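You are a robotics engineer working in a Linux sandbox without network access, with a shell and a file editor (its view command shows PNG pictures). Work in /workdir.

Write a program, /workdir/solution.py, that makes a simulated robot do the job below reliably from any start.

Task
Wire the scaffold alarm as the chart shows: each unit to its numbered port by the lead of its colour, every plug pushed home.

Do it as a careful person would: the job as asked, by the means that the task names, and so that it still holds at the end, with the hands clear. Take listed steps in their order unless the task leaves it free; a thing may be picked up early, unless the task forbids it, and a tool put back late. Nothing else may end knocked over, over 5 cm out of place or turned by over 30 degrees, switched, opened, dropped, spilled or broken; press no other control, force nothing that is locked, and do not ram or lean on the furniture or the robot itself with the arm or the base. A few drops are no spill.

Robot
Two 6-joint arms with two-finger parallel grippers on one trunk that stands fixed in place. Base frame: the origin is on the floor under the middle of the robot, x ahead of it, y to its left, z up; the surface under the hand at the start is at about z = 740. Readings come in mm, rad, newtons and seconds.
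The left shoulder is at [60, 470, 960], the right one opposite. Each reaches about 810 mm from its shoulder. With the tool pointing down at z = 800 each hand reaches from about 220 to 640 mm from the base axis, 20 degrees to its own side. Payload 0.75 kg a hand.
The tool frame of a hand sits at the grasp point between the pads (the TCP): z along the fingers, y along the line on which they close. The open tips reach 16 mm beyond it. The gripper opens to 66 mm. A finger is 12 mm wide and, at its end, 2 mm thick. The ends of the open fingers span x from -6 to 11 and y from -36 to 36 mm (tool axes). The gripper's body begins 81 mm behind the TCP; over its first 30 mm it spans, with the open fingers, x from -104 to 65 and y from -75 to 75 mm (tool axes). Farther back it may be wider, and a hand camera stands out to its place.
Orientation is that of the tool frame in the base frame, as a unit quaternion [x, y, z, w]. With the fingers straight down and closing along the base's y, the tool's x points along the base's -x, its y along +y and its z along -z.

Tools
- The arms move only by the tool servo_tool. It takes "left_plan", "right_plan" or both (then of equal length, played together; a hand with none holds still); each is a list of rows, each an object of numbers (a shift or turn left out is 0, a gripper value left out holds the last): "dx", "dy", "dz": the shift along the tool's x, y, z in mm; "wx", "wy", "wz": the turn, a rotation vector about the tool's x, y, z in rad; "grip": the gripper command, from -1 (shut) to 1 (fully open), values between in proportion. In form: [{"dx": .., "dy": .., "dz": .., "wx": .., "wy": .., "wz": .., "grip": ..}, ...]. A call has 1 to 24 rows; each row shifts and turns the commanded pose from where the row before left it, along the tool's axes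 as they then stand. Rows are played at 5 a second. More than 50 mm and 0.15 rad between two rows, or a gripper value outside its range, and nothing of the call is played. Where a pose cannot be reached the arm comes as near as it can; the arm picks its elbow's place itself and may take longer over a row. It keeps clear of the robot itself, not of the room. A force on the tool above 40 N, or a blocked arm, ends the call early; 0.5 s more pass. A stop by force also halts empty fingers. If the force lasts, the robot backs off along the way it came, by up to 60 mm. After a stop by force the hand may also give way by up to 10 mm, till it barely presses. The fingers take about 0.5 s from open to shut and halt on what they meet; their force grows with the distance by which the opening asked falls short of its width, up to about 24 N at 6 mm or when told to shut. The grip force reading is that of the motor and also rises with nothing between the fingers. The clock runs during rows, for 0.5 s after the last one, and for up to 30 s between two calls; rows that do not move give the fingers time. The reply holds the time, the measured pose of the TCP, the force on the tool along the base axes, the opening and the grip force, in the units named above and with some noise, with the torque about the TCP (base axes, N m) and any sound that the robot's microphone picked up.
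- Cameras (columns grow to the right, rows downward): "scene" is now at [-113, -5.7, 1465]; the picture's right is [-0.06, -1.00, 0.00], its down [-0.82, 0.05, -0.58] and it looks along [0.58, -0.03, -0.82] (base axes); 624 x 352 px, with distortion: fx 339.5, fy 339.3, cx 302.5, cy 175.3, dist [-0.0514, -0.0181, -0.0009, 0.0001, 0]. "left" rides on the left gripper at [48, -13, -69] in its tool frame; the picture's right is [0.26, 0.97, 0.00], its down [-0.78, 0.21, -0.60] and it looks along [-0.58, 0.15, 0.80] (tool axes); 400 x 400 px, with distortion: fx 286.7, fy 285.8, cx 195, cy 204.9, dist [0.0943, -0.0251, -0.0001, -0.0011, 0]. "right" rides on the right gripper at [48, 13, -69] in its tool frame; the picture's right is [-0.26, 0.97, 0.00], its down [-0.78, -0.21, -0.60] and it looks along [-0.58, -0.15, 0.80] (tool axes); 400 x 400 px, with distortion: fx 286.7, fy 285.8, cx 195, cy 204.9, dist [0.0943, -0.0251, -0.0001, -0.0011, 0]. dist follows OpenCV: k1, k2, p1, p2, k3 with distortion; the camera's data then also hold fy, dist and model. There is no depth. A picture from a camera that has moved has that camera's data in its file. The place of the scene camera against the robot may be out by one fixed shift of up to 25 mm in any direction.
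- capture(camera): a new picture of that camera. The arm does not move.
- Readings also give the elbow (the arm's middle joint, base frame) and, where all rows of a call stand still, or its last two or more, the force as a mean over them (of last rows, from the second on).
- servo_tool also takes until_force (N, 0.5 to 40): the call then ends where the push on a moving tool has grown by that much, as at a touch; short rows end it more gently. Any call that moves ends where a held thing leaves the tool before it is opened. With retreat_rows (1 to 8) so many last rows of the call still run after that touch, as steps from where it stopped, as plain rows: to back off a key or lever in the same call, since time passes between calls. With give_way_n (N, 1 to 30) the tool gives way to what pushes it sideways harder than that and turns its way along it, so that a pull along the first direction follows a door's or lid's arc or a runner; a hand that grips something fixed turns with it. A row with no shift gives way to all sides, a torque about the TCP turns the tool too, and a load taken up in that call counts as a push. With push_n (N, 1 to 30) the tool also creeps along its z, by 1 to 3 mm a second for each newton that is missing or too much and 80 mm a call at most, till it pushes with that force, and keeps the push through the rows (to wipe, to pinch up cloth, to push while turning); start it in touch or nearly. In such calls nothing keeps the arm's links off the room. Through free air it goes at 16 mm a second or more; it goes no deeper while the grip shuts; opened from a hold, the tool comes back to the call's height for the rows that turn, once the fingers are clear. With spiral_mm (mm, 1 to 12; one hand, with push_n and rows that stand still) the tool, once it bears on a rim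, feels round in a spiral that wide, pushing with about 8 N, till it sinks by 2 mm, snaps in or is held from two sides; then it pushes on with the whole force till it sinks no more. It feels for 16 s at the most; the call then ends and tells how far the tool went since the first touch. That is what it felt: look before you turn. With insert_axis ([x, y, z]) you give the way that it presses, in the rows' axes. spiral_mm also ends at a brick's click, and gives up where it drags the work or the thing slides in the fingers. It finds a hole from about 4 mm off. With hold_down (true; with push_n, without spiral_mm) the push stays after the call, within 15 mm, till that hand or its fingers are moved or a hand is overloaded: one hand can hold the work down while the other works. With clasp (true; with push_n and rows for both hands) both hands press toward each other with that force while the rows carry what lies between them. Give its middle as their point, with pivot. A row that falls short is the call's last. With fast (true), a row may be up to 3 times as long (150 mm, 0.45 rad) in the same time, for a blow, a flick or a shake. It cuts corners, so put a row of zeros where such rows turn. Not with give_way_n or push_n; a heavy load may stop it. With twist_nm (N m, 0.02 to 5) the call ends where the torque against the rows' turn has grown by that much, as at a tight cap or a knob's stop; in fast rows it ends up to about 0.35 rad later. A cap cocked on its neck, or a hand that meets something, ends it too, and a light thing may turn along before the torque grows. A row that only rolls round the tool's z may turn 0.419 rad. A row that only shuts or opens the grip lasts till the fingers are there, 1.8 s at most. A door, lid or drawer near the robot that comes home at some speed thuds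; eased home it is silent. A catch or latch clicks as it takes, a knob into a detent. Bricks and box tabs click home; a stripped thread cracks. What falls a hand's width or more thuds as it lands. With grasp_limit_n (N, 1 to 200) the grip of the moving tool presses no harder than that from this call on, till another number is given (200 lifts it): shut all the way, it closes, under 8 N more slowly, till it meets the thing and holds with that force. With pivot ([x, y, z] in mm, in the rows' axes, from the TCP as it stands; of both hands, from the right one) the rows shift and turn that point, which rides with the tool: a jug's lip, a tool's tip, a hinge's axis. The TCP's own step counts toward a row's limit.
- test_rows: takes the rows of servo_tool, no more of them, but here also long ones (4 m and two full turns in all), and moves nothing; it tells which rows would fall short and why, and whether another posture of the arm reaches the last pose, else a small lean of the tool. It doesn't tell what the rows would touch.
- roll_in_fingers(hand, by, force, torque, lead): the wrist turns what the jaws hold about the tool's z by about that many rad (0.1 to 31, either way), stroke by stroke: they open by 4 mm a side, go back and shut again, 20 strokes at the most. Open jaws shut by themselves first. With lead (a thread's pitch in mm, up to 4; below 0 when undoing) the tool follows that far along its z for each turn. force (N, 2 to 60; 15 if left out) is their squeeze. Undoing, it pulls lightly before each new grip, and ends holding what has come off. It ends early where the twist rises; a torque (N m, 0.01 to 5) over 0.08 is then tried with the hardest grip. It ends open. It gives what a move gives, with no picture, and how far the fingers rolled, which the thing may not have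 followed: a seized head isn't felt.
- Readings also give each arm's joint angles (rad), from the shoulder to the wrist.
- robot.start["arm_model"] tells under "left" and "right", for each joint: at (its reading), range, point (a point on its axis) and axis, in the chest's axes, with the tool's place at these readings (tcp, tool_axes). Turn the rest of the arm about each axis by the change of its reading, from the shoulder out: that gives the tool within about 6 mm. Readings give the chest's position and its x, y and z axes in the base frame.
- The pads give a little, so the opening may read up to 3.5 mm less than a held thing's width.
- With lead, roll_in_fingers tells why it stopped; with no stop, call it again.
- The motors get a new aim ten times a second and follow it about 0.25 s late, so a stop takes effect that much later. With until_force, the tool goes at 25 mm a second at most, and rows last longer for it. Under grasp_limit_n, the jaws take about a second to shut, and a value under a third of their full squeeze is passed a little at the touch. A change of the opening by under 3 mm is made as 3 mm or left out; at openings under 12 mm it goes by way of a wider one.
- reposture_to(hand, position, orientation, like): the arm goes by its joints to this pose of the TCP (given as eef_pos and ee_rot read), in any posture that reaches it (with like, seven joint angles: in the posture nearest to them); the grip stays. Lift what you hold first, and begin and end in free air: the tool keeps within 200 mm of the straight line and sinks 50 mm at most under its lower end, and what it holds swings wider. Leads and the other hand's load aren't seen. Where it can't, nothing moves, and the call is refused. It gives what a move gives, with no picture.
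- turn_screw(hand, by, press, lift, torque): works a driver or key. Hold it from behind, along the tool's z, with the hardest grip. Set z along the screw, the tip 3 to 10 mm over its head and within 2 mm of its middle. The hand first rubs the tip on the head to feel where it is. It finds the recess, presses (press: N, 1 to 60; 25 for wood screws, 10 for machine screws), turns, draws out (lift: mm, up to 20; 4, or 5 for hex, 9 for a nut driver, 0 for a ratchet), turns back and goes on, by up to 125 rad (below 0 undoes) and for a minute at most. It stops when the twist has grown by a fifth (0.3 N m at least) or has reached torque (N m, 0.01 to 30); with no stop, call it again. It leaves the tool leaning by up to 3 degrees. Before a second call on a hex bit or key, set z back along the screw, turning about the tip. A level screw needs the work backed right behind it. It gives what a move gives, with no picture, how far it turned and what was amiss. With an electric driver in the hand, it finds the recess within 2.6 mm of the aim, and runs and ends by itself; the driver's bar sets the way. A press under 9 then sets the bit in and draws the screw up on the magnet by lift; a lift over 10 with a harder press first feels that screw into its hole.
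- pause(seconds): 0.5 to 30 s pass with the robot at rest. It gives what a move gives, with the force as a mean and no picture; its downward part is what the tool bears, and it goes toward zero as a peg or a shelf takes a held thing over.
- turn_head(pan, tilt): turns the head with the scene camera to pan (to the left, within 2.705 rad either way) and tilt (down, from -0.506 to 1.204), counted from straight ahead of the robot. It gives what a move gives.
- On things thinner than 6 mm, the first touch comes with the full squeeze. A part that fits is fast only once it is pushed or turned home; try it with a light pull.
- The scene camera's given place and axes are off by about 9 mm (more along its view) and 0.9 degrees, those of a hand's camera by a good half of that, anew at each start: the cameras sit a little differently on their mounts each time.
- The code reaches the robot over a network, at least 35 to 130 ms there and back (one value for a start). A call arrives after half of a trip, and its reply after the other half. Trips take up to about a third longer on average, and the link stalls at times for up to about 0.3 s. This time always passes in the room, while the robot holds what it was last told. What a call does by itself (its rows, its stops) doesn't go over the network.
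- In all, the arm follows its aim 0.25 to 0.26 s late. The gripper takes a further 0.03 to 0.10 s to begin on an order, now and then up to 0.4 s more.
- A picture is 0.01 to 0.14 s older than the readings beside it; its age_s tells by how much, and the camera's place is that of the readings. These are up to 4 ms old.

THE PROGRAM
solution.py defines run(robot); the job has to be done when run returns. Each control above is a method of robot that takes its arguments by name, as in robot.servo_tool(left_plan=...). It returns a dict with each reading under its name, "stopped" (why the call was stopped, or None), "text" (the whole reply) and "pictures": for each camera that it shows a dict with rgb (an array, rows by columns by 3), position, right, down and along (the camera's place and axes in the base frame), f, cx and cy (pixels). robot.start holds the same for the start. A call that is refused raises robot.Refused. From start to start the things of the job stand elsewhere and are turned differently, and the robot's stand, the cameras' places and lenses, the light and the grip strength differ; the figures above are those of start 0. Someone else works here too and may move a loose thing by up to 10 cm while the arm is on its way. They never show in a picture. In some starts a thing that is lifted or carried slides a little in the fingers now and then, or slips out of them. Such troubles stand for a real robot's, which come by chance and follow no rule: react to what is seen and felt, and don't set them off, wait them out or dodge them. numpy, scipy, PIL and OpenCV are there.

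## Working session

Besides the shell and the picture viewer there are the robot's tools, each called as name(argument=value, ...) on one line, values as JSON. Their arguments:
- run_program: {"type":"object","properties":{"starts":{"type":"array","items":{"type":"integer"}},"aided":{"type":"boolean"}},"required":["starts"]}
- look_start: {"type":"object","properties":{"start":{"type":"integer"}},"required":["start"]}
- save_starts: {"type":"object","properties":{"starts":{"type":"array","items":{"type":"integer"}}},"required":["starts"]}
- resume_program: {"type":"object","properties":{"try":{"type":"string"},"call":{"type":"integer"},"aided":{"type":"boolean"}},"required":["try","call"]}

Start 0 reads:
t: 0.0
left_eef_pos: [277.4, 85.9, 1069.5]
left_ee_rot: [0.0, 1.0, 0.006, -0.003]
left_contact_force: [0.4, -0.7, 0.7]
left_ft_torque: [-0.05, -0.02, -0.01]
left_gripper_width: 66.1
left_finger_force: 0.0
left_joint angles: [1.056, 0.305, 0.0, 1.129, 0.0, 1.721, 1.054]
left_elbow: [132.2, 342.0, 1228.0]
right_eef_pos: [307.8, -175.8, 1114.3]
right_ee_rot: [-0.002, 1.0, -0.004, -0.003]
right_contact_force: [0.2, -0.6, -0.7]
right_ft_torque: [0.0, 0.01, -0.02]
right_gripper_width: 66.1
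right_finger_force: 0.0
right_joint angles: [0.873, 0.113, 0.0, 1.246, -0.002, 1.792, 0.867]
right_elbow: [120.1, -399.0, 1251.2]
chest position: [0.0, -0.0, 960.0]
chest axes: [[1.0, 0.0004, 0.0], [-0.0004, 1.0, 0.0], [0.0, 0.0, 1.0]]
head pan, tilt: [-0.059, 0.956]
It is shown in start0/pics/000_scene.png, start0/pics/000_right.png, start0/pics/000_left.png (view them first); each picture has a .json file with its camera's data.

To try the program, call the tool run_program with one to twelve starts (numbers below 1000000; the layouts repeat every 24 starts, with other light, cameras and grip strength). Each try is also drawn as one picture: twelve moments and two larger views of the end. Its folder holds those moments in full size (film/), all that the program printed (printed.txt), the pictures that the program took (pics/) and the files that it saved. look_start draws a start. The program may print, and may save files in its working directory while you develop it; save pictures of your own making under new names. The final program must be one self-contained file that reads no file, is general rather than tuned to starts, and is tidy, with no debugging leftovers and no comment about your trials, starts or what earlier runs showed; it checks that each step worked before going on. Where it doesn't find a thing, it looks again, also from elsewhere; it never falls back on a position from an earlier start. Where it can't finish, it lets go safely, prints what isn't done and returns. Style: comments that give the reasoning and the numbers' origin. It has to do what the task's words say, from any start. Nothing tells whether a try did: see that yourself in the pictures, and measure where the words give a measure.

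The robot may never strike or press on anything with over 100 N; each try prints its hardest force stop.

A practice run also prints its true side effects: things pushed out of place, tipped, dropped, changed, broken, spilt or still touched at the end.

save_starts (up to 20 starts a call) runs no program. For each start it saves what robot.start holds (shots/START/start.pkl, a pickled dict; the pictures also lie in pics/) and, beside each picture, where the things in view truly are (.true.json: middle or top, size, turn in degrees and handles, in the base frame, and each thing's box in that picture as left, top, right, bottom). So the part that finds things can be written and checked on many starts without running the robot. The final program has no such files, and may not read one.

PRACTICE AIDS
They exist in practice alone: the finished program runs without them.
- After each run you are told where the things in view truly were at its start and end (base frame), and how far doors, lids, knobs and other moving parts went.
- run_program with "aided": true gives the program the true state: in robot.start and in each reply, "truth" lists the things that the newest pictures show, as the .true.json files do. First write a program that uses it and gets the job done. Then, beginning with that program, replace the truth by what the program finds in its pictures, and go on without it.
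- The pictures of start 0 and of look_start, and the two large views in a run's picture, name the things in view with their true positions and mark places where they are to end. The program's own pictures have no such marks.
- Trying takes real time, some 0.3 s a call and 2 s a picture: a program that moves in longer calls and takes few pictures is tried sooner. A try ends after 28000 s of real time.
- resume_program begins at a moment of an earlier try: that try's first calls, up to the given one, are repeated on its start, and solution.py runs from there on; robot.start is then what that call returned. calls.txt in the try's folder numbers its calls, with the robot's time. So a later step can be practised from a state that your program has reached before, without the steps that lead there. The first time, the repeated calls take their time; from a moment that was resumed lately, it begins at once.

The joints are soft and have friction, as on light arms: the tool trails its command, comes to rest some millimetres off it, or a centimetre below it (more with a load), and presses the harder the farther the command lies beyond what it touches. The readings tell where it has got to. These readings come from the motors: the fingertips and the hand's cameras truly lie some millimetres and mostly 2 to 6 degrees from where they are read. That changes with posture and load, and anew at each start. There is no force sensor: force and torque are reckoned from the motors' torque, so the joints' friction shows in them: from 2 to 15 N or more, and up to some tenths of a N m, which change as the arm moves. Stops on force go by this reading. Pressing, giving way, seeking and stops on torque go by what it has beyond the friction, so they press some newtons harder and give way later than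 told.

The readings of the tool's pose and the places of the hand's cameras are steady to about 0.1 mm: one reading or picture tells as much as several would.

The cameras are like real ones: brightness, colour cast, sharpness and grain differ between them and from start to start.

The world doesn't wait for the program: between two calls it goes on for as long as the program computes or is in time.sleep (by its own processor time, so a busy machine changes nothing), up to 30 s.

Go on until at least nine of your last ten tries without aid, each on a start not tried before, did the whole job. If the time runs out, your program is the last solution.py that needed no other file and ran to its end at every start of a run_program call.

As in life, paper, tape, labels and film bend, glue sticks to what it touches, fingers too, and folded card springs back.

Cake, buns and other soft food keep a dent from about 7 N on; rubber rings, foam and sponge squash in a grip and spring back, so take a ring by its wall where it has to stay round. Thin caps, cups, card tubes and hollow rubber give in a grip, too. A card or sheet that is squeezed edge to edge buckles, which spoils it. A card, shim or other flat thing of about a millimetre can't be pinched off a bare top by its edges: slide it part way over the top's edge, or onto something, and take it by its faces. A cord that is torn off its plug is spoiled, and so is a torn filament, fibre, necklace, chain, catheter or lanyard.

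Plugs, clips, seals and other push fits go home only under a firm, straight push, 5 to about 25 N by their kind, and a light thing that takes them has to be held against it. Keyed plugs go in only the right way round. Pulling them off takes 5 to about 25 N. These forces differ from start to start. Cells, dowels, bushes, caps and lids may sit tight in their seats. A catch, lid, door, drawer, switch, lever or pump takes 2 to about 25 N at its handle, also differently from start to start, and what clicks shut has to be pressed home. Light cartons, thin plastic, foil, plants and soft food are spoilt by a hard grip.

```bash
cd /workdir; ls -laR . | head -50; cat start0/pics/*.json; nproc; free -g; python3 -c "import cv2, scipy, numpy, sys; print(cv2.__version__, scipy.__version__, numpy.__version__, sys.version)"; pip list 2>/dev/null
```

```text
.:
total 16
drwxr-xr-x  4 agent agent 4096 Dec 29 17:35 .
drwxr-xr-x 22 root  root  4096 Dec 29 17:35 ..
drwxr-xr-x  2 agent agent 4096 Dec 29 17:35 pics
drwxr-xr-x  3 agent agent 4096 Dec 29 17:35 start0

./pics:
total 8
drwxr-xr-x 2 agent agent 4096 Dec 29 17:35 .
drwxr-xr-x 4 agent agent 4096 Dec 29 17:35 ..

./start0:
total 12
drwxr-xr-x 3 agent agent 4096 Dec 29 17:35 .
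drwxr-xr-x 4 agent agent 4096 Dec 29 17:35 ..
drwxr-xr-x 2 agent agent 4096 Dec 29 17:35 pics

./start0/pics:
total 840
drwxr-xr-x 2 agent agent   4096 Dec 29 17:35 .
drwxr-xr-x 3 agent agent   4096 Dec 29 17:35 ..
-rw-r--r-- 1 agent agent    274 Jan  1  1970 000_left.json
-rw-r--r-- 1 agent agent 252821 Jan  1  1970 000_left.png
-rw-r--r-- 1 agent agent    279 Jan  1  1970 000_right.json
-rw-r--r-- 1 agent agent 257592 Jan  1  1970 000_right.png
-rw-r--r-- 1 agent agent    277 Jan  1  1970 000_scene.json
-rw-r--r-- 1 agent agent 327033 Jan  1  1970 000_scene.png
{"position": [229.8, 71.4, 1139.0], "right": [-0.2568, 0.9664, 0.0138], "down": [0.7789, 0.1985, 0.595], "along": [0.5722, 0.1635, -0.8036], "f": 286.7, "cx": 195.0, "cy": 204.9, "fy": 285.8, "dist": [0.0943, -0.0251, -0.0001, -0.0011, 0], "model": "radial", "age_s": 0.035}{"position": [260.0, -163.1, 1184.4], "right": [0.2523, 0.9677, -0.0083], "down": [0.7788, -0.1979, 0.5953], "along": [0.5744, -0.1566, -0.8035], "f": 286.7, "cx": 195.0, "cy": 204.9, "fy": 285.8, "dist": [0.0943, -0.0251, -0.0001, -0.0011, 0], "model": "radial", "age_s": 0.039}{"position": [-113.0, -5.7, 1465.0], "right": [-0.0596, -0.9982, 0.0], "down": [-0.8155, 0.0487, -0.5767], "along": [0.5757, -0.0344, -0.8169], "f": 339.5, "cx": 302.5, "cy": 175.3, "fy": 339.3, "dist": [-0.0514, -0.0181, -0.0009, 0.0001, 0], "model": "radial", "age_s": 0.027}2
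               total        used        free      shared  buff/cache   available
Mem:               3           0           3           0           0           3
Swap:              0           0           0
4.12.0 1.16.1 2.3.5 3.13.15 (main, Aug  5 2026, 12:25:43) [GCC 15.3.0]
```

View /workdir/start0/pics/000_scene.png

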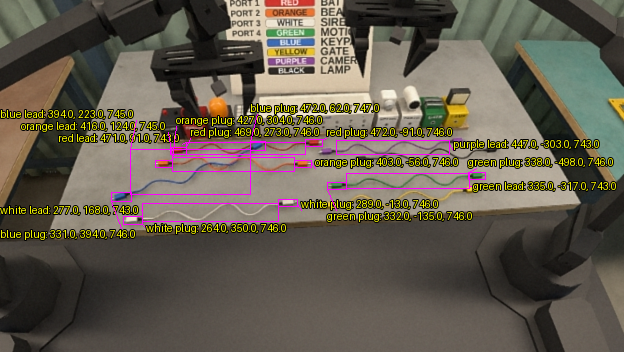

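View /workdir/start0/pics/000_left.png

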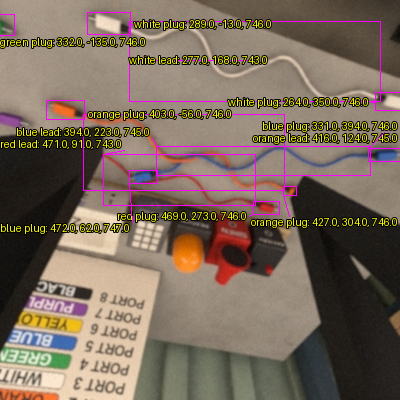

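View /workdir/start0/pics/000_right.png

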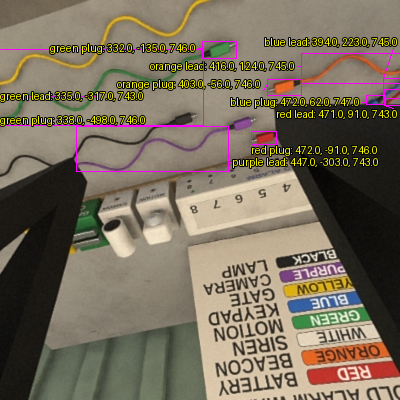

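save_starts(starts=[0,1,2,3,4,5,6,7,8,9,10,11])

```text
shots/0: start.pkl, pics/000_scene.true.json, pics/000_right.true.json, pics/000_left.true.json
shots/1: start.pkl, pics/000_scene.true.json, pics/000_right.true.json, pics/000_left.true.json
shots/2: start.pkl, pics/000_scene.true.json, pics/000_right.true.json, pics/000_left.true.json
shots/3: start.pkl, pics/000_scene.true.json, pics/000_right.true.json, pics/000_left.true.json
shots/4: start.pkl, pics/000_scene.true.json, pics/000_right.true.json, pics/000_left.true.json
shots/5: start.pkl, pics/000_scene.true.json, pics/000_right.true.json, pics/000_left.true.json
shots/6: start.pkl, pics/000_scene.true.json, pics/000_right.true.json, pics/000_left.true.json
shots/7: start.pkl, pics/000_scene.true.json, pics/000_right.true.json, pics/000_left.true.json
shots/8: start.pkl, pics/000_scene.true.json, pics/000_right.true.json, pics/000_left.true.json
shots/9: start.pkl, pics/000_scene.true.json, pics/000_right.true.json, pics/000_left.true.json
shots/10: start.pkl, pics/000_scene.true.json, pics/000_right.true.json, pics/000_left.true.json
shots/11: start.pkl, pics/000_scene.true.json, pics/000_right.true.json, pics/000_left.true.json
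```

save_starts(starts=[12,13,14,15,16,17,18,19,20,21,22,23])

```text
shots/12: start.pkl, pics/000_scene.true.json, pics/000_right.true.json, pics/000_left.true.json
shots/13: start.pkl, pics/000_scene.true.json, pics/000_right.true.json, pics/000_left.true.json
shots/14: start.pkl, pics/000_scene.true.json, pics/000_right.true.json, pics/000_left.true.json
shots/15: start.pkl, pics/000_scene.true.json, pics/000_right.true.json, pics/000_left.true.json
shots/16: start.pkl, pics/000_scene.true.json, pics/000_right.true.json, pics/000_left.true.json
shots/17: start.pkl, pics/000_scene.true.json, pics/000_right.true.json, pics/000_left.true.json
shots/18: start.pkl, pics/000_scene.true.json, pics/000_right.true.json, pics/000_left.true.json
shots/19: start.pkl, pics/000_scene.true.json, pics/000_right.true.json, pics/000_left.true.json
shots/20: start.pkl, pics/000_scene.true.json, pics/000_right.true.json, pics/000_left.true.json
shots/21: start.pkl, pics/000_scene.true.json, pics/000_right.true.json, pics/000_left.true.json
shots/22: start.pkl, pics/000_scene.true.json, pics/000_right.true.json, pics/000_left.true.json
shots/23: start.pkl, pics/000_scene.true.json, pics/000_right.true.json, pics/000_left.true.json
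```

```bash
cd /workdir; ls -R shots/0; cat shots/0/pics/000_scene.true.json; python3 -c "
import pickle
d=pickle.load(open('shots/0/start.pkl','rb'))
for k,v in d.items():
    if k=='pictures':
        for c,p in v.items():
            print(c,{a:(b.shape if a=='rgb' else b) for a,b in p.items()})
    else: print(k,repr(v))
"
```

```text
shots/0:
pics
start.pkl

shots/0/pics:
000_left.json
000_left.png
000_left.true.json
000_right.json
000_right.png
000_right.true.json
000_scene.json
000_scene.png
000_scene.true.json
{"time_s": 0.0, "things": [{"name": "red lead", "centre": [471.0, 91.0, 743.0], "corners": [[469.0, 252.0, 746.0], [472.0, -70.0, 746.0], [472.0, -70.0, 746.0], [469.0, 252.0, 746.0]], "top_z": 747.0, "box": [186, 142, 305, 154]}, {"name": "red plug", "centre": [469.0, 273.0, 746.0], "size": [13.0, 13.0, 46.0], "yaw": -43.0, "tilt": 90, "foot_top_z": [740.0, 753.0], "box": [170, 147, 186, 154]}, {"name": "red plug", "centre": [472.0, -91.0, 746.0], "size": [13.0, 13.0, 46.0], "yaw": -41.0, "tilt": 90, "foot_top_z": [740.0, 753.0], "box": [305, 139, 322, 146]}, {"name": "white lead", "centre": [277.0, 168.0, 743.0], "corners": [[266.0, 329.0, 746.0], [288.0, 8.0, 746.0], [288.0, 8.0, 746.0], [266.0, 329.0, 746.0]], "top_z": 747.0, "box": [142, 203, 278, 221]}, {"name": "white plug", "centre": [264.0, 350.0, 746.0], "size": [13.0, 13.0, 46.0], "yaw": -41.0, "tilt": 90, "foot_top_z": [740.0, 753.0], "box": [123, 216, 142, 224]}, {"name": "white plug", "centre": [289.0, -13.0, 746.0], "size": [13.0, 13.0, 46.0], "yaw": -44.0, "tilt": 90, "foot_top_z": [740.0, 753.0], "box": [278, 199, 297, 206]}, {"name": "orange lead", "centre": [416.0, 124.0, 745.0], "corners": [[403.0, -35.0, 747.0], [403.0, -35.0, 747.0], [426.0, 283.0, 747.0], [426.0, 283.0, 747.0]], "top_z":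 750.0, "box": [172, 157, 294, 171]}, {"name": "orange plug", "centre": [427.0, 304.0, 746.0], "size": [13.0, 13.0, 46.0], "yaw": 7.0, "tilt": 90, "foot_top_z": [740.0, 753.0], "box": [155, 160, 172, 167]}, {"name": "orange plug", "centre": [403.0, -56.0, 746.0], "size": [13.0, 13.0, 46.0], "yaw": -167.0, "tilt": 90, "foot_top_z": [740.0, 753.0], "box": [294, 160, 311, 167]}, {"name": "blue lead", "centre": [394.0, 223.0, 745.0], "corners": [[339.0, 375.0, 746.0], [461.0, 79.0, 746.0], [461.0, 79.0, 746.0], [339.0, 375.0, 746.0]], "top_z": 748.0, "box": [130, 149, 250, 194]}, {"name": "blue plug", "centre": [331.0, 394.0, 746.0], "size": [13.0, 13.0, 46.0], "yaw": 9.0, "tilt": 90, "foot_top_z": [740.0, 753.0], "box": [111, 192, 131, 201]}, {"name": "blue plug", "centre": [472.0, 62.0, 747.0], "size": [13.0, 13.0, 46.0], "yaw": 116.0, "tilt": 90, "foot_top_z": [740.0, 753.0], "box": [250, 141, 265, 150]}, {"name": "green lead", "centre": [335.0, -317.0, 743.0], "corners": [[332.0, -155.0, 746.0], [337.0, -477.0, 746.0], [337.0, -477.0, 746.0], [332.0, -155.0, 746.0]], "top_z": 747.0, "box": [346, 173, 469, 188]}, {"name": "green plug", "centre": [332.0, -135.0, 746.0], "size": [13.0, 13.0, 46.0], "yaw": -44.0, "tilt": 90, "foot_top_z": [740.0, 753.0], "box": [327, 182, 346, 189]}, {"name": "green plug", "centre": [338.0, -498.0, 746.0], "size": [13.0, 13.0, 46.0], "yaw": -47.0, "tilt": 90, "foot_top_z": [740.0, 753.0], "box": [468, 172, 485, 179]}, {"name": "purple lead", "centre": [447.0, -303.0, 743.0], "corners": [[441.0, -143.0, 746.0], [454.0, -464.0, 746.0], [454.0, -464.0, 746.0], [441.0, -143.0, 746.0]], "top_z": 747.0, "box": [336, 140, 449, 154]}]}stopped None
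text 't: 0.0\nleft_eef_pos: [277.4, 85.9, 1069.5]\nleft_ee_rot: [0.0, 1.0, 0.006, -0.003]\nleft_contact_force: [0.4, -0.7, 0.7]\nleft_ft_torque: [-0.05, -0.02, -0.01]\nleft_gripper_width: 66.1\nleft_finger_force: 0.0\nleft_joint angles: [1.056, 0.305, 0.0, 1.129, 0.0, 1.721, 1.054]\nleft_elbow: [132.2, 342.0, 1228.0]\nright_eef_pos: [307.8, -175.8, 1114.3]\nright_ee_rot: [-0.002, 1.0, -0.004, -0.003]\nright_contact_force: [0.2, -0.6, -0.7]\nright_ft_torque: [0.0, 0.01, -0.02]\nright_gripper_width: 66.1\nright_finger_force: 0.0\nright_joint angles: [0.873, 0.113, 0.0, 1.246, -0.002, 1.792, 0.867]\nright_elbow: [120.1, -399.0, 1251.2]\nchest position: [0.0, -0.0, 960.0]\nchest axes: [[1.0, 0.0004, 0.0], [-0.0004, 1.0, 0.0], [0.0, 0.0, 1.0]]\nhead pan, tilt: [-0.059, 0.956]'
t 0.0
left_eef_pos [277.4, 85.9, 1069.5]
left_ee_rot [0.0, 1.0, 0.006, -0.003]
left_contact_force [0.4, -0.7, 0.7]
left_ft_torque [-0.05, -0.02, -0.01]
left_gripper_width 66.1
left_finger_force 0.0
left_joint angles [1.056, 0.305, 0.0, 1.129, 0.0, 1.721, 1.054]
left_elbow [132.2, 342.0, 1228.0]
right_eef_pos [307.8, -175.8, 1114.3]
right_ee_rot [-0.002, 1.0, -0.004, -0.003]
right_contact_force [0.2, -0.6, -0.7]
right_ft_torque [0.0, 0.01, -0.02]
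right_gripper_width 66.1
right_finger_force 0.0
right_joint angles [0.873, 0.113, 0.0, 1.246, -0.002, 1.792, 0.867]
right_elbow [120.1, -399.0, 1251.2]
chest position [0.0, -0.0, 960.0]
chest axes [[1.0, 0.0004, 0.0], [-0.0004, 1.0, 0.0], [0.0, 0.0, 1.0]]
head pan, tilt [-0.059, 0.956]
scene {'position': array([-113. ,   -5.7, 1465. ]), 'right': array([-0.0596, -0.9982,  0.    ]), 'down': array([-0.8155,  0.0487, -0.5767]), 'along': array([ 0.5757, -0.0344, -0.8169]), 'f': 339.5, 'cx': 302.5, 'cy': 175.3, 'fy': 339.3, 'dist': array([-0.0514, -0.0181, -0.0009,  0.0001,  0.    ]), 'model': 'radial', 'age_s': 0.027, 'rgb': (352, 624, 3)}
right {'position': array([ 260. , -163.1, 1184.4]), 'right': array([ 0.2523,  0.9677, -0.0083]), 'down': array([ 0.7788, -0.1979,  0.5953]), 'along': array([ 0.5744, -0.1566, -0.8035]), 'f': 286.7, 'cx': 195.0, 'cy': 204.9, 'fy': 285.8, 'dist': array([ 0.0943, -0.0251, -0.0001, -0.0011,  0.    ]), 'model': 'radial', 'age_s': 0.039, 'rgb': (400, 400, 3)}
left {'position': array([ 229.8,   71.4, 1139. ]), 'right': array([-0.2568,  0.9664,  0.0138]), 'down': array([0.7789, 0.1985, 0.595 ]), 'along': array([ 0.5722,  0.1635, -0.8036]), 'f': 286.7, 'cx': 195.0, 'cy': 204.9, 'fy': 285.8, 'dist': array([ 0.0943, -0.0251, -0.0001, -0.0011,  0.    ]), 'model': 'radial', 'age_s': 0.035, 'rgb': (400, 400, 3)}
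arm_model {'left': {'at': [1.05592, 0.30508, 0.0, 1.1287, 0.00052, 1.72124, 1.05505], 'range': [[-3.05433, 3.05433], [-1.81514, 1.22173], [0.0, 0.0], [0.03491, 3.10669], [-3.05433, 3.05433], [-1.8326, 2.19911], [-3.05433, 3.05433]], 'point': [[60.0, 470.0, -48.0], [60.0, 470.0, 0.0], [60.0, 470.0, 0.0], [132.3, 342.1, 268.3], [229.9, 169.7, 295.6], [278.7, 83.5, 309.2], [277.9, 84.7, 204.5]], 'axis': [[0.0, 0.0, -1.0], [0.8704, 0.4924, 0.0], [0.0, 0.0, 0.0], [0.8704, 0.4924, 0.0], [-0.4878, 0.8622, -0.1366], [0.8704, 0.4923, -0.0005], [0.007, -0.0114, 0.9999]], 'slides': [False, False, False, False, False, False, False], 'tcp': [277.3, 85.7, 109.5], 'tool_axes': [[-1.0, 0.0002, 0.0062], [0.0003, 0.9999, 0.0114], [-0.0062, 0.0114, -0.9999]]}, 'right': {'at': [0.87197, 0.1131, 0.0, 1.24634, -0.00175, 1.79228, 0.8683], 'range': [[-3.05433, 3.05433], [-1.81514, 1.22173], [0.0, 0.0], [0.03491, 3.10669], [-3.05433, 3.05433], [-1.8326, 2.19911], [-3.05433, 3.05433]], 'point': [[60.0, -470.0, -48.1], [60.0, -470.0, 0.0], [60.0, -470.0, 0.0], [119.9, -398.8, 291.4], [245.7, -249.1, 333.3], [308.6, -174.2, 354.3], [308.0, -175.1, 249.5]], 'axis': [[0.0, 0.0, 1.0], [-0.7656, 0.6433, 0.0], [0.0, 0.0, 0.0], [-0.7656, 0.6433, 0.0], [0.629, 0.7486, 0.2097], [-0.7654, 0.6436, -0.0016], [-0.0053, -0.0088, -0.9999]], 'slides': [False, False, False, False, False, False, False], 'tcp': [307.6, -176.0, 154.5], 'tool_axes': [[-1.0, -0.0025, 0.0045], [-0.0025, 1.0, -0.0088], [-0.0045, -0.0088, -1.0]]}}
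```

```bash
cd /workdir; python3 -c "
import json,collections
for s in range(24):
    names=collections.Counter()
    for c in ['scene','left','right']:
        d=json.load(open(f'shots/{s}/pics/000_{c}.true.json'))
        if c=='scene':
            print(s,[k for k in d],[t['name'] for t in d['things']])
"
python3 -c "
import cv2,numpy as np
ims=[cv2.imread(f'shots/{s}/pics/000_scene.png') for s in range(12)]
cv2.imwrite('m1.png',np.vstack([np.hstack(ims[i*3:i*3+3]) for i in range(4)]))
ims=[cv2.imread(f'shots/{s}/pics/000_scene.png') for s in range(12,24)]
cv2.imwrite('m2.png',np.vstack([np.hstack(ims[i*3:i*3+3]) for i in range(4)]))
"
```

```text
0 ['time_s', 'things'] ['red lead', 'red plug', 'red plug', 'white lead', 'white plug', 'white plug', 'orange lead', 'orange plug', 'orange plug', 'blue lead', 'blue plug', 'blue plug', 'green lead', 'green plug', 'green plug', 'purple lead']
1 ['time_s', 'things'] ['red lead', 'red plug', 'red plug', 'white lead', 'white plug', 'white plug', 'orange lead', 'orange plug', 'orange plug', 'blue lead', 'blue plug', 'blue plug', 'green lead', 'green plug', 'green plug', 'purple lead']
2 ['time_s', 'things'] ['red lead', 'red plug', 'red plug', 'white lead', 'white plug', 'white plug', 'orange lead', 'orange plug', 'orange plug', 'blue lead', 'blue plug', 'blue plug', 'green lead', 'green plug', 'green plug', 'purple lead']
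3 ['time_s', 'things'] ['red lead', 'red plug', 'red plug', 'white lead', 'white plug', 'white plug', 'orange lead', 'orange plug', 'orange plug', 'blue lead', 'blue plug', 'blue plug', 'green lead', 'green plug', 'green plug', 'purple lead']
4 ['time_s', 'things'] ['red lead', 'red plug', 'red plug', 'white lead', 'white plug', 'white plug', 'orange lead', 'orange plug', 'orange plug', 'blue lead', 'blue plug', 'blue plug', 'green lead', 'green plug', 'green plug', 'purple lead']
5 ['time_s', 'things'] ['red lead', 'red plug', 'red plug', 'white lead', 'white plug', 'white plug', 'orange lead', 'orange plug', 'orange plug', 'blue lead', 'blue plug', 'blue plug', 'green lead', 'green plug', 'green plug', 'purple lead']
6 ['time_s', 'things'] ['red lead', 'red plug', 'red plug', 'white lead', 'white plug', 'white plug', 'orange lead', 'orange plug', 'orange plug', 'blue lead', 'blue plug', 'blue plug', 'green lead', 'green plug', 'green plug', 'purple lead']
7 ['time_s', 'things'] ['red lead', 'red plug', 'red plug', 'white lead', 'white plug', 'white plug', 'orange lead', 'orange plug', 'orange plug', 'blue lead', 'blue plug', 'blue plug', 'green lead', 'green plug', 'green plug', 'purple lead']
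8 ['time_s', 'things'] ['red lead', 'red plug', 'red plug', 'white lead', 'white plug', 'white plug', 'orange lead', 'orange plug', 'orange plug', 'blue lead', 'blue plug', 'blue plug', 'green lead', 'green plug', 'green plug', 'purple lead']
9 ['time_s', 'things'] ['red lead', 'red plug', 'red plug', 'white lead', 'white plug', 'white plug', 'orange lead', 'orange plug', 'orange plug', 'blue lead', 'blue plug', 'blue plug', 'green lead', 'green plug', 'green plug', 'purple lead']
10 ['time_s', 'things'] ['red lead', 'red plug', 'red plug', 'white lead', 'white plug', 'white plug', 'orange lead', 'orange plug', 'orange plug', 'blue lead', 'blue plug', 'blue plug', 'green lead', 'green plug', 'green plug', 'purple lead']
11 ['time_s', 'things'] ['red lead', 'red plug', 'red plug', 'white lead', 'white plug', 'white plug', 'orange lead', 'orange plug', 'orange plug', 'blue lead', 'blue plug', 'blue plug', 'green lead', 'green plug', 'green plug', 'purple lead']
12 ['time_s', 'things'] ['red lead', 'red plug', 'red plug', 'white lead', 'white plug', 'white plug', 'orange lead', 'orange plug', 'orange plug', 'blue lead', 'blue plug', 'blue plug', 'green lead', 'green plug', 'green plug', 'purple lead']
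13 ['time_s', 'things'] ['red lead', 'red plug', 'red plug', 'white lead', 'white plug', 'white plug', 'orange lead', 'orange plug', 'orange plug', 'blue lead', 'blue plug', 'blue plug', 'green lead', 'green plug', 'green plug', 'purple lead']
14 ['time_s', 'things'] ['red lead', 'red plug', 'red plug', 'white lead', 'white plug', 'white plug', 'orange lead', 'orange plug', 'orange plug', 'blue lead', 'blue plug', 'blue plug', 'green lead', 'green plug', 'green plug', 'purple lead']
15 ['time_s', 'things'] ['red lead', 'red plug', 'red plug', 'white lead', 'white plug', 'white plug', 'orange lead', 'orange plug', 'orange plug', 'blue lead', 'blue plug', 'blue plug', 'green lead', 'green plug', 'green plug', 'purple lead']
16 ['time_s', 'things'] ['red lead', 'red plug', 'red plug', 'white lead', 'white plug', 'white plug', 'orange lead', 'orange plug', 'orange plug', 'blue lead', 'blue plug', 'blue plug', 'green lead', 'green plug', 'green plug', 'purple lead']
17 ['time_s', 'things'] ['red lead', 'red plug', 'red plug', 'white lead', 'white plug', 'white plug', 'orange lead', 'orange plug', 'orange plug', 'blue lead', 'blue plug', 'blue plug', 'green lead', 'green plug', 'green plug', 'purple lead']
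18 ['time_s', 'things'] ['red lead', 'red plug', 'red plug', 'white lead', 'white plug', 'white plug', 'orange lead', 'orange plug', 'orange plug', 'blue lead', 'blue plug', 'blue plug', 'green lead', 'green plug', 'green plug', 'purple lead']
19 ['time_s', 'things'] ['red lead', 'red plug', 'red plug', 'white lead', 'white plug', 'white plug', 'orange lead', 'orange plug', 'orange plug', 'blue lead', 'blue plug', 'blue plug', 'green lead', 'green plug', 'green plug', 'purple lead']
20 ['time_s', 'things'] ['red lead', 'red plug', 'red plug', 'white lead', 'white plug', 'white plug', 'orange lead', 'orange plug', 'orange plug', 'blue lead', 'blue plug', 'blue plug', 'green lead', 'green plug', 'green plug', 'purple lead']
21 ['time_s', 'things'] ['red lead', 'red plug', 'red plug', 'white lead', 'white plug', 'white plug', 'orange lead', 'orange plug', 'orange plug', 'blue lead', 'blue plug', 'blue plug', 'green lead', 'green plug', 'green plug', 'purple lead']
22 ['time_s', 'things'] ['red lead', 'red plug', 'red plug', 'white lead', 'white plug', 'white plug', 'orange lead', 'orange plug', 'orange plug', 'blue lead', 'blue plug', 'blue plug', 'green lead', 'green plug', 'green plug', 'purple lead']
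23 ['time_s', 'things'] ['red lead', 'red plug', 'red plug', 'white lead', 'white plug', 'white plug', 'orange lead', 'orange plug', 'orange plug', 'blue lead', 'blue plug', 'blue plug', 'green lead', 'green plug', 'green plug', 'purple lead']
```

View /workdir/m1.png

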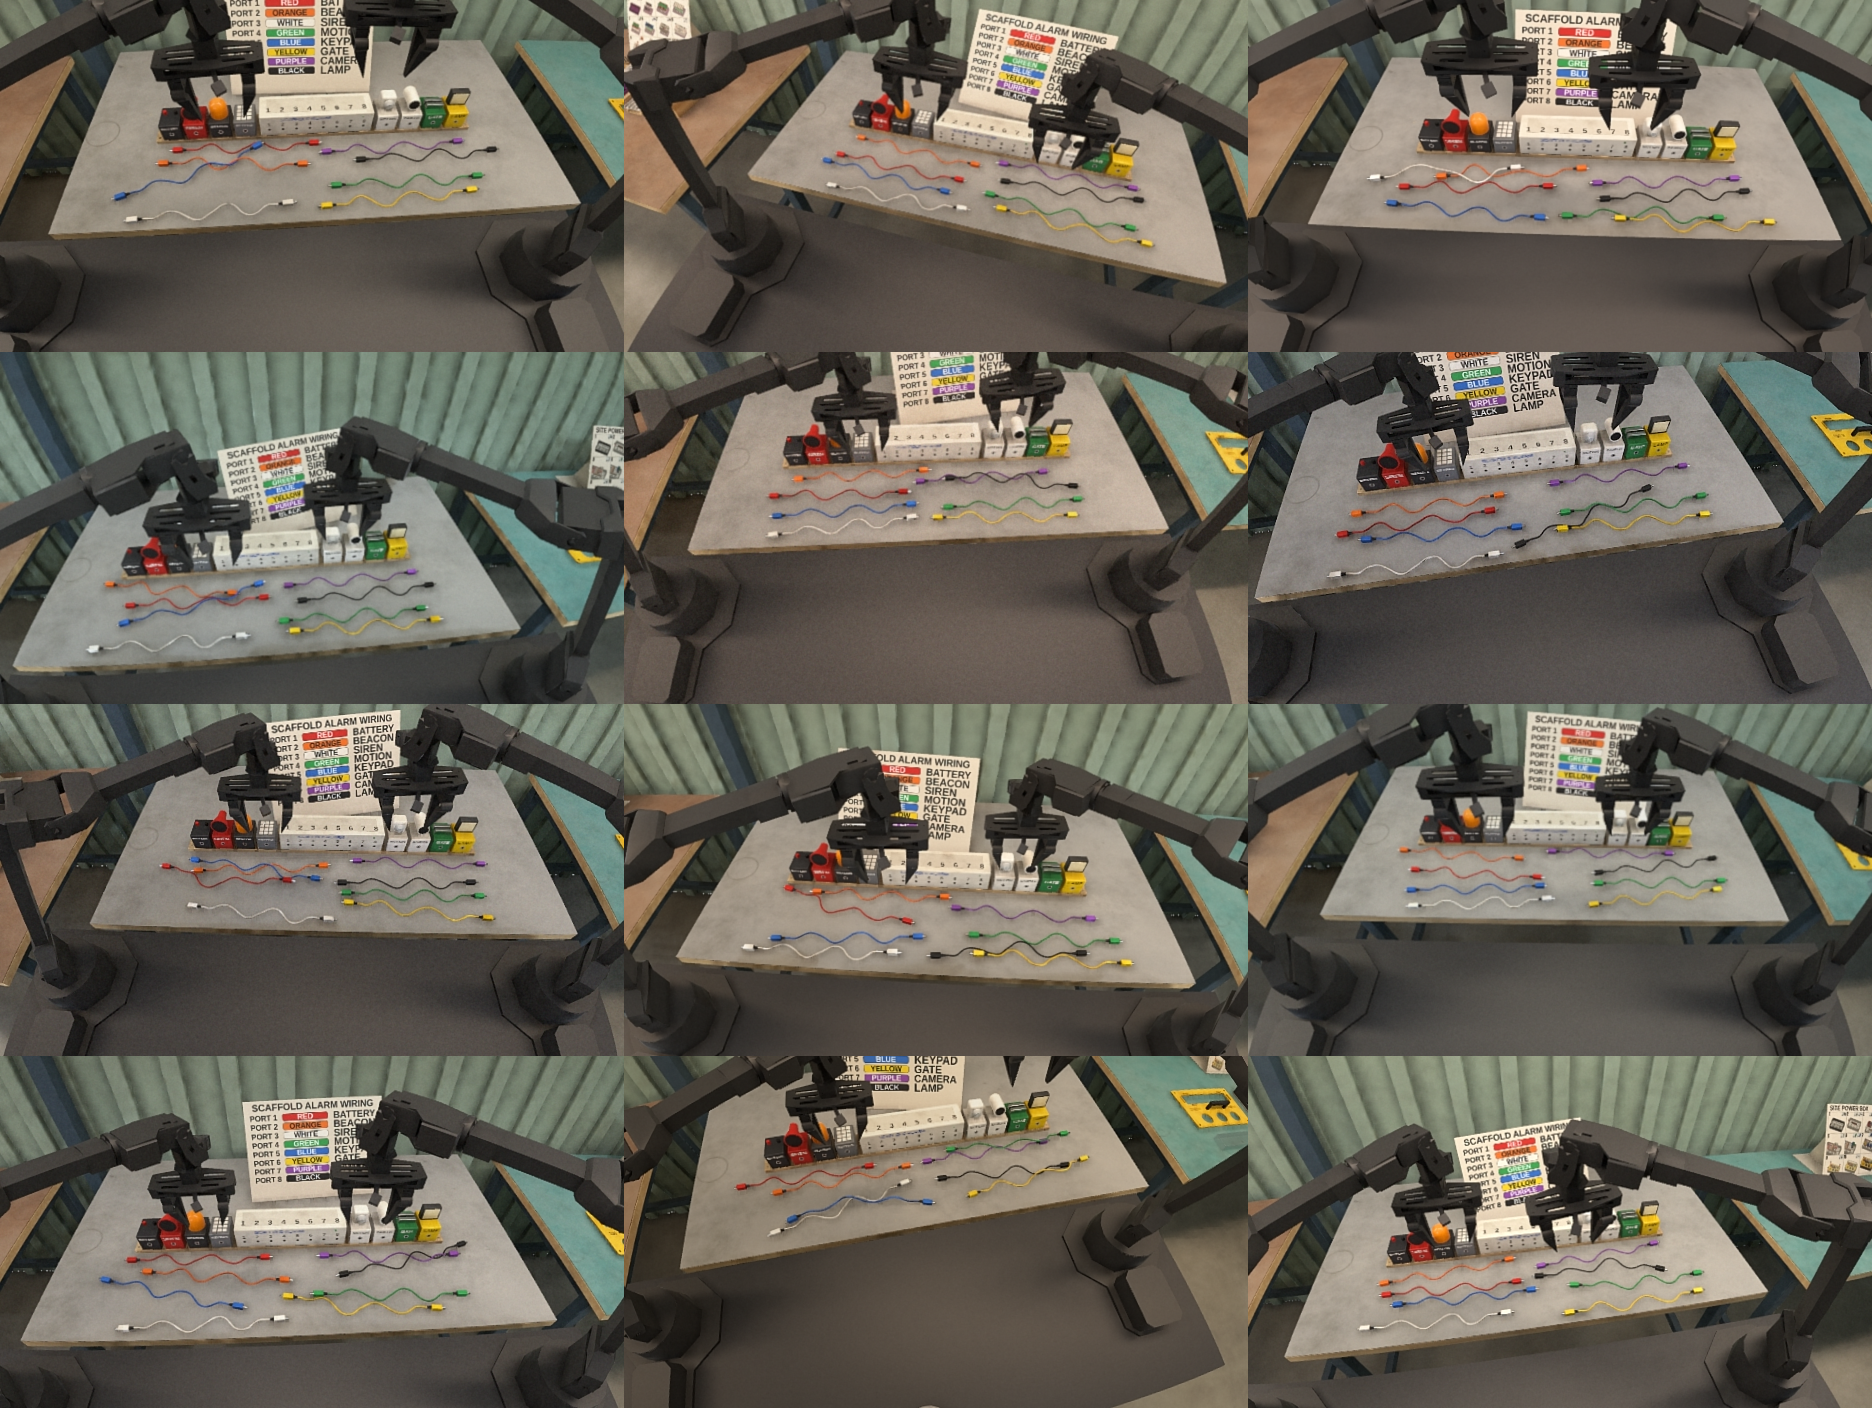

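View /workdir/m2.png

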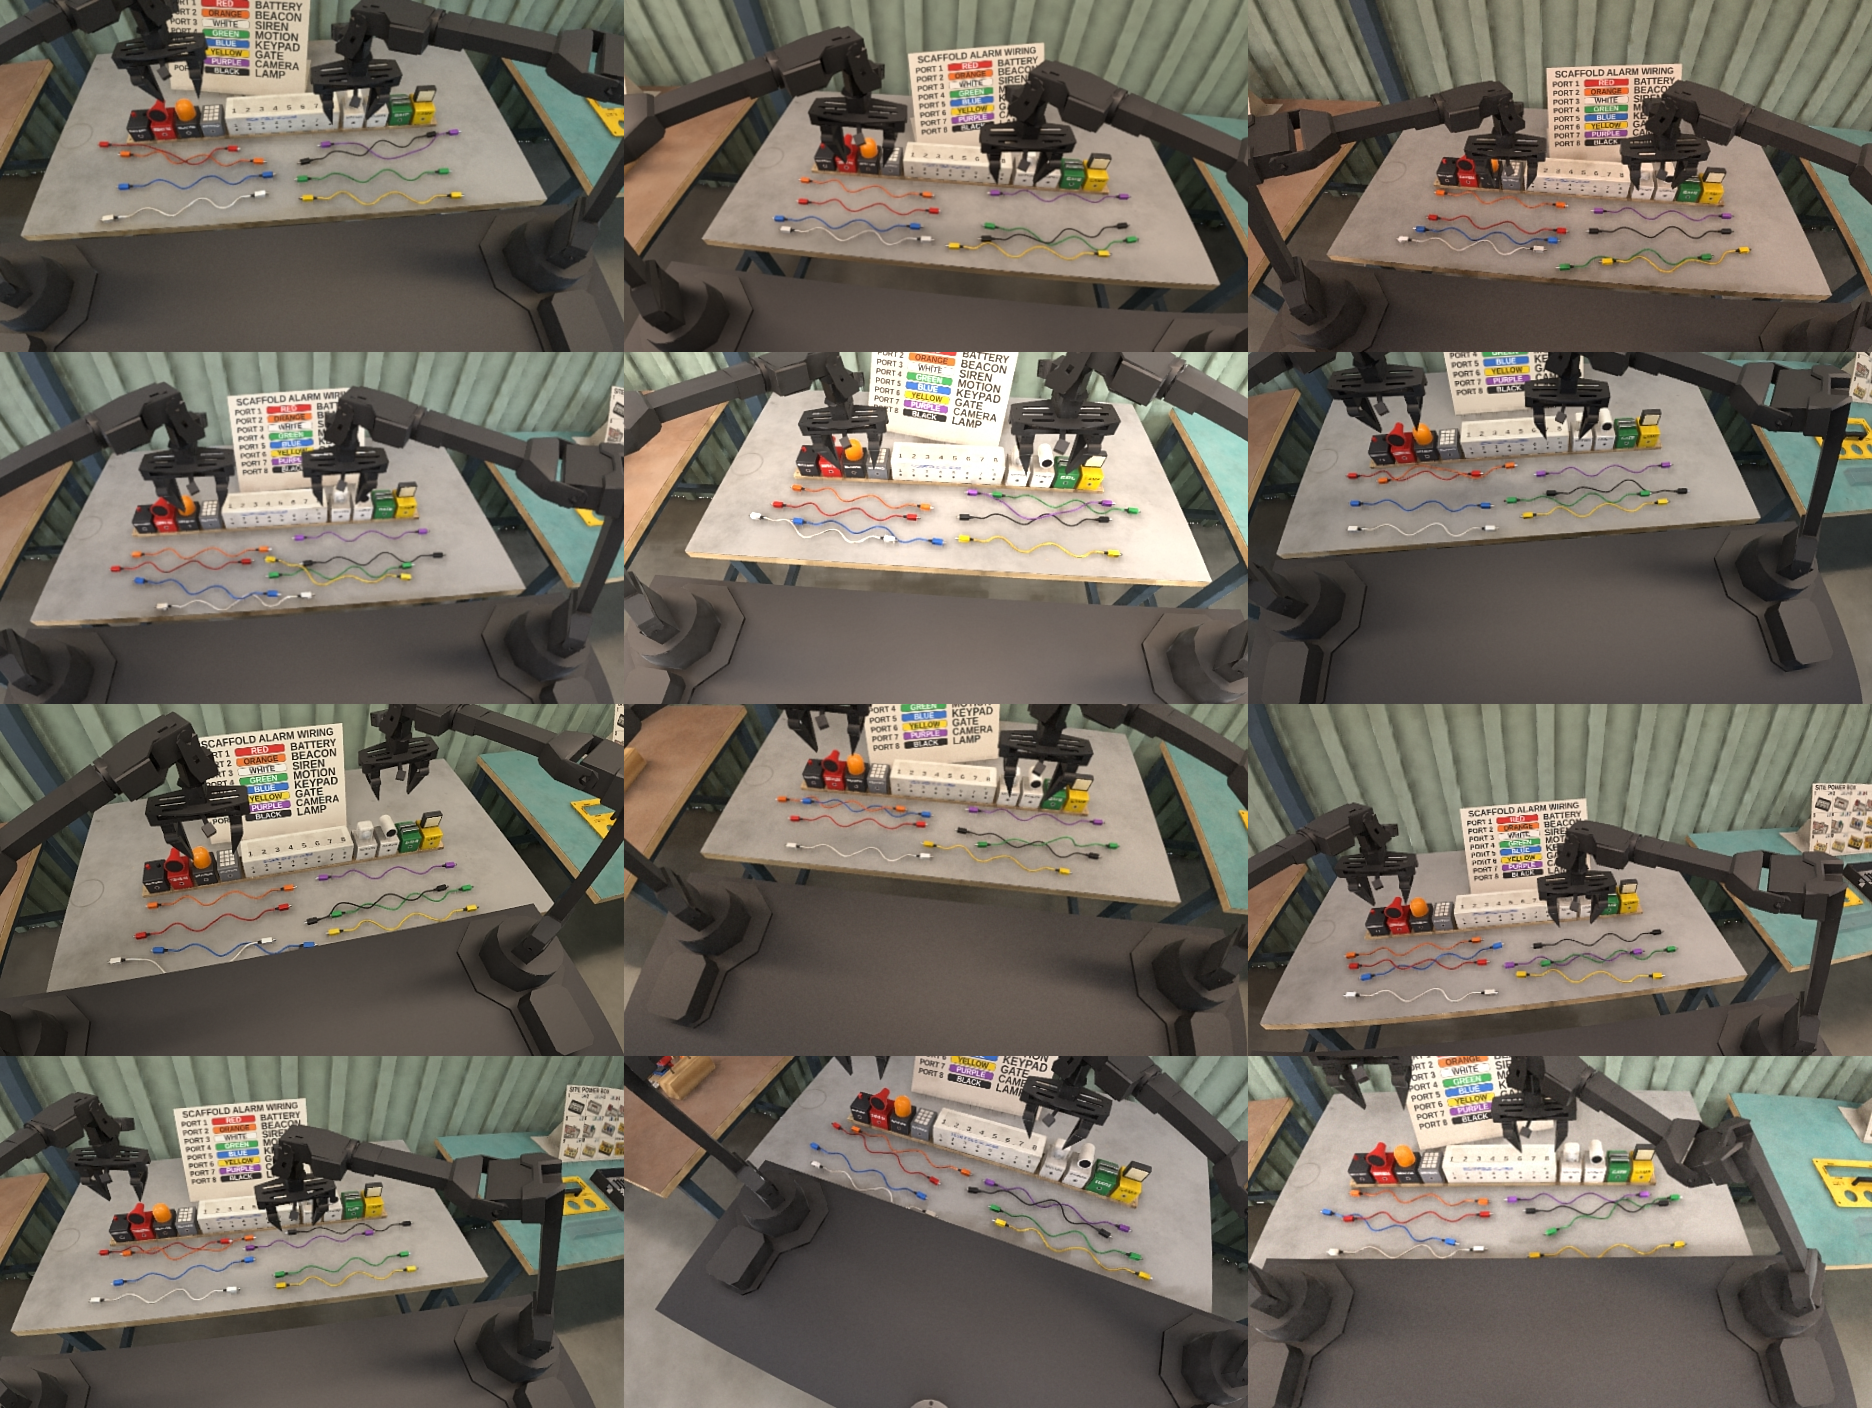

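```bash
cd /workdir
python3 -c "
import cv2,numpy as np
a=cv2.imread('shots/9/pics/000_scene.png')[30:290,90:470]
cv2.imwrite('m1.png',cv2.resize(a,None,fx=4,fy=4,interpolation=cv2.INTER_CUBIC))
ims=[cv2.imread(f'shots/{s}/pics/000_{c}.png') for s in [1,3,9,22] for c in ['left','right']]
cv2.imwrite('m2.png',np.vstack([np.hstack(ims[i*4:i*4+4]) for i in range(2)]))
"
```

```text
(no output)
```

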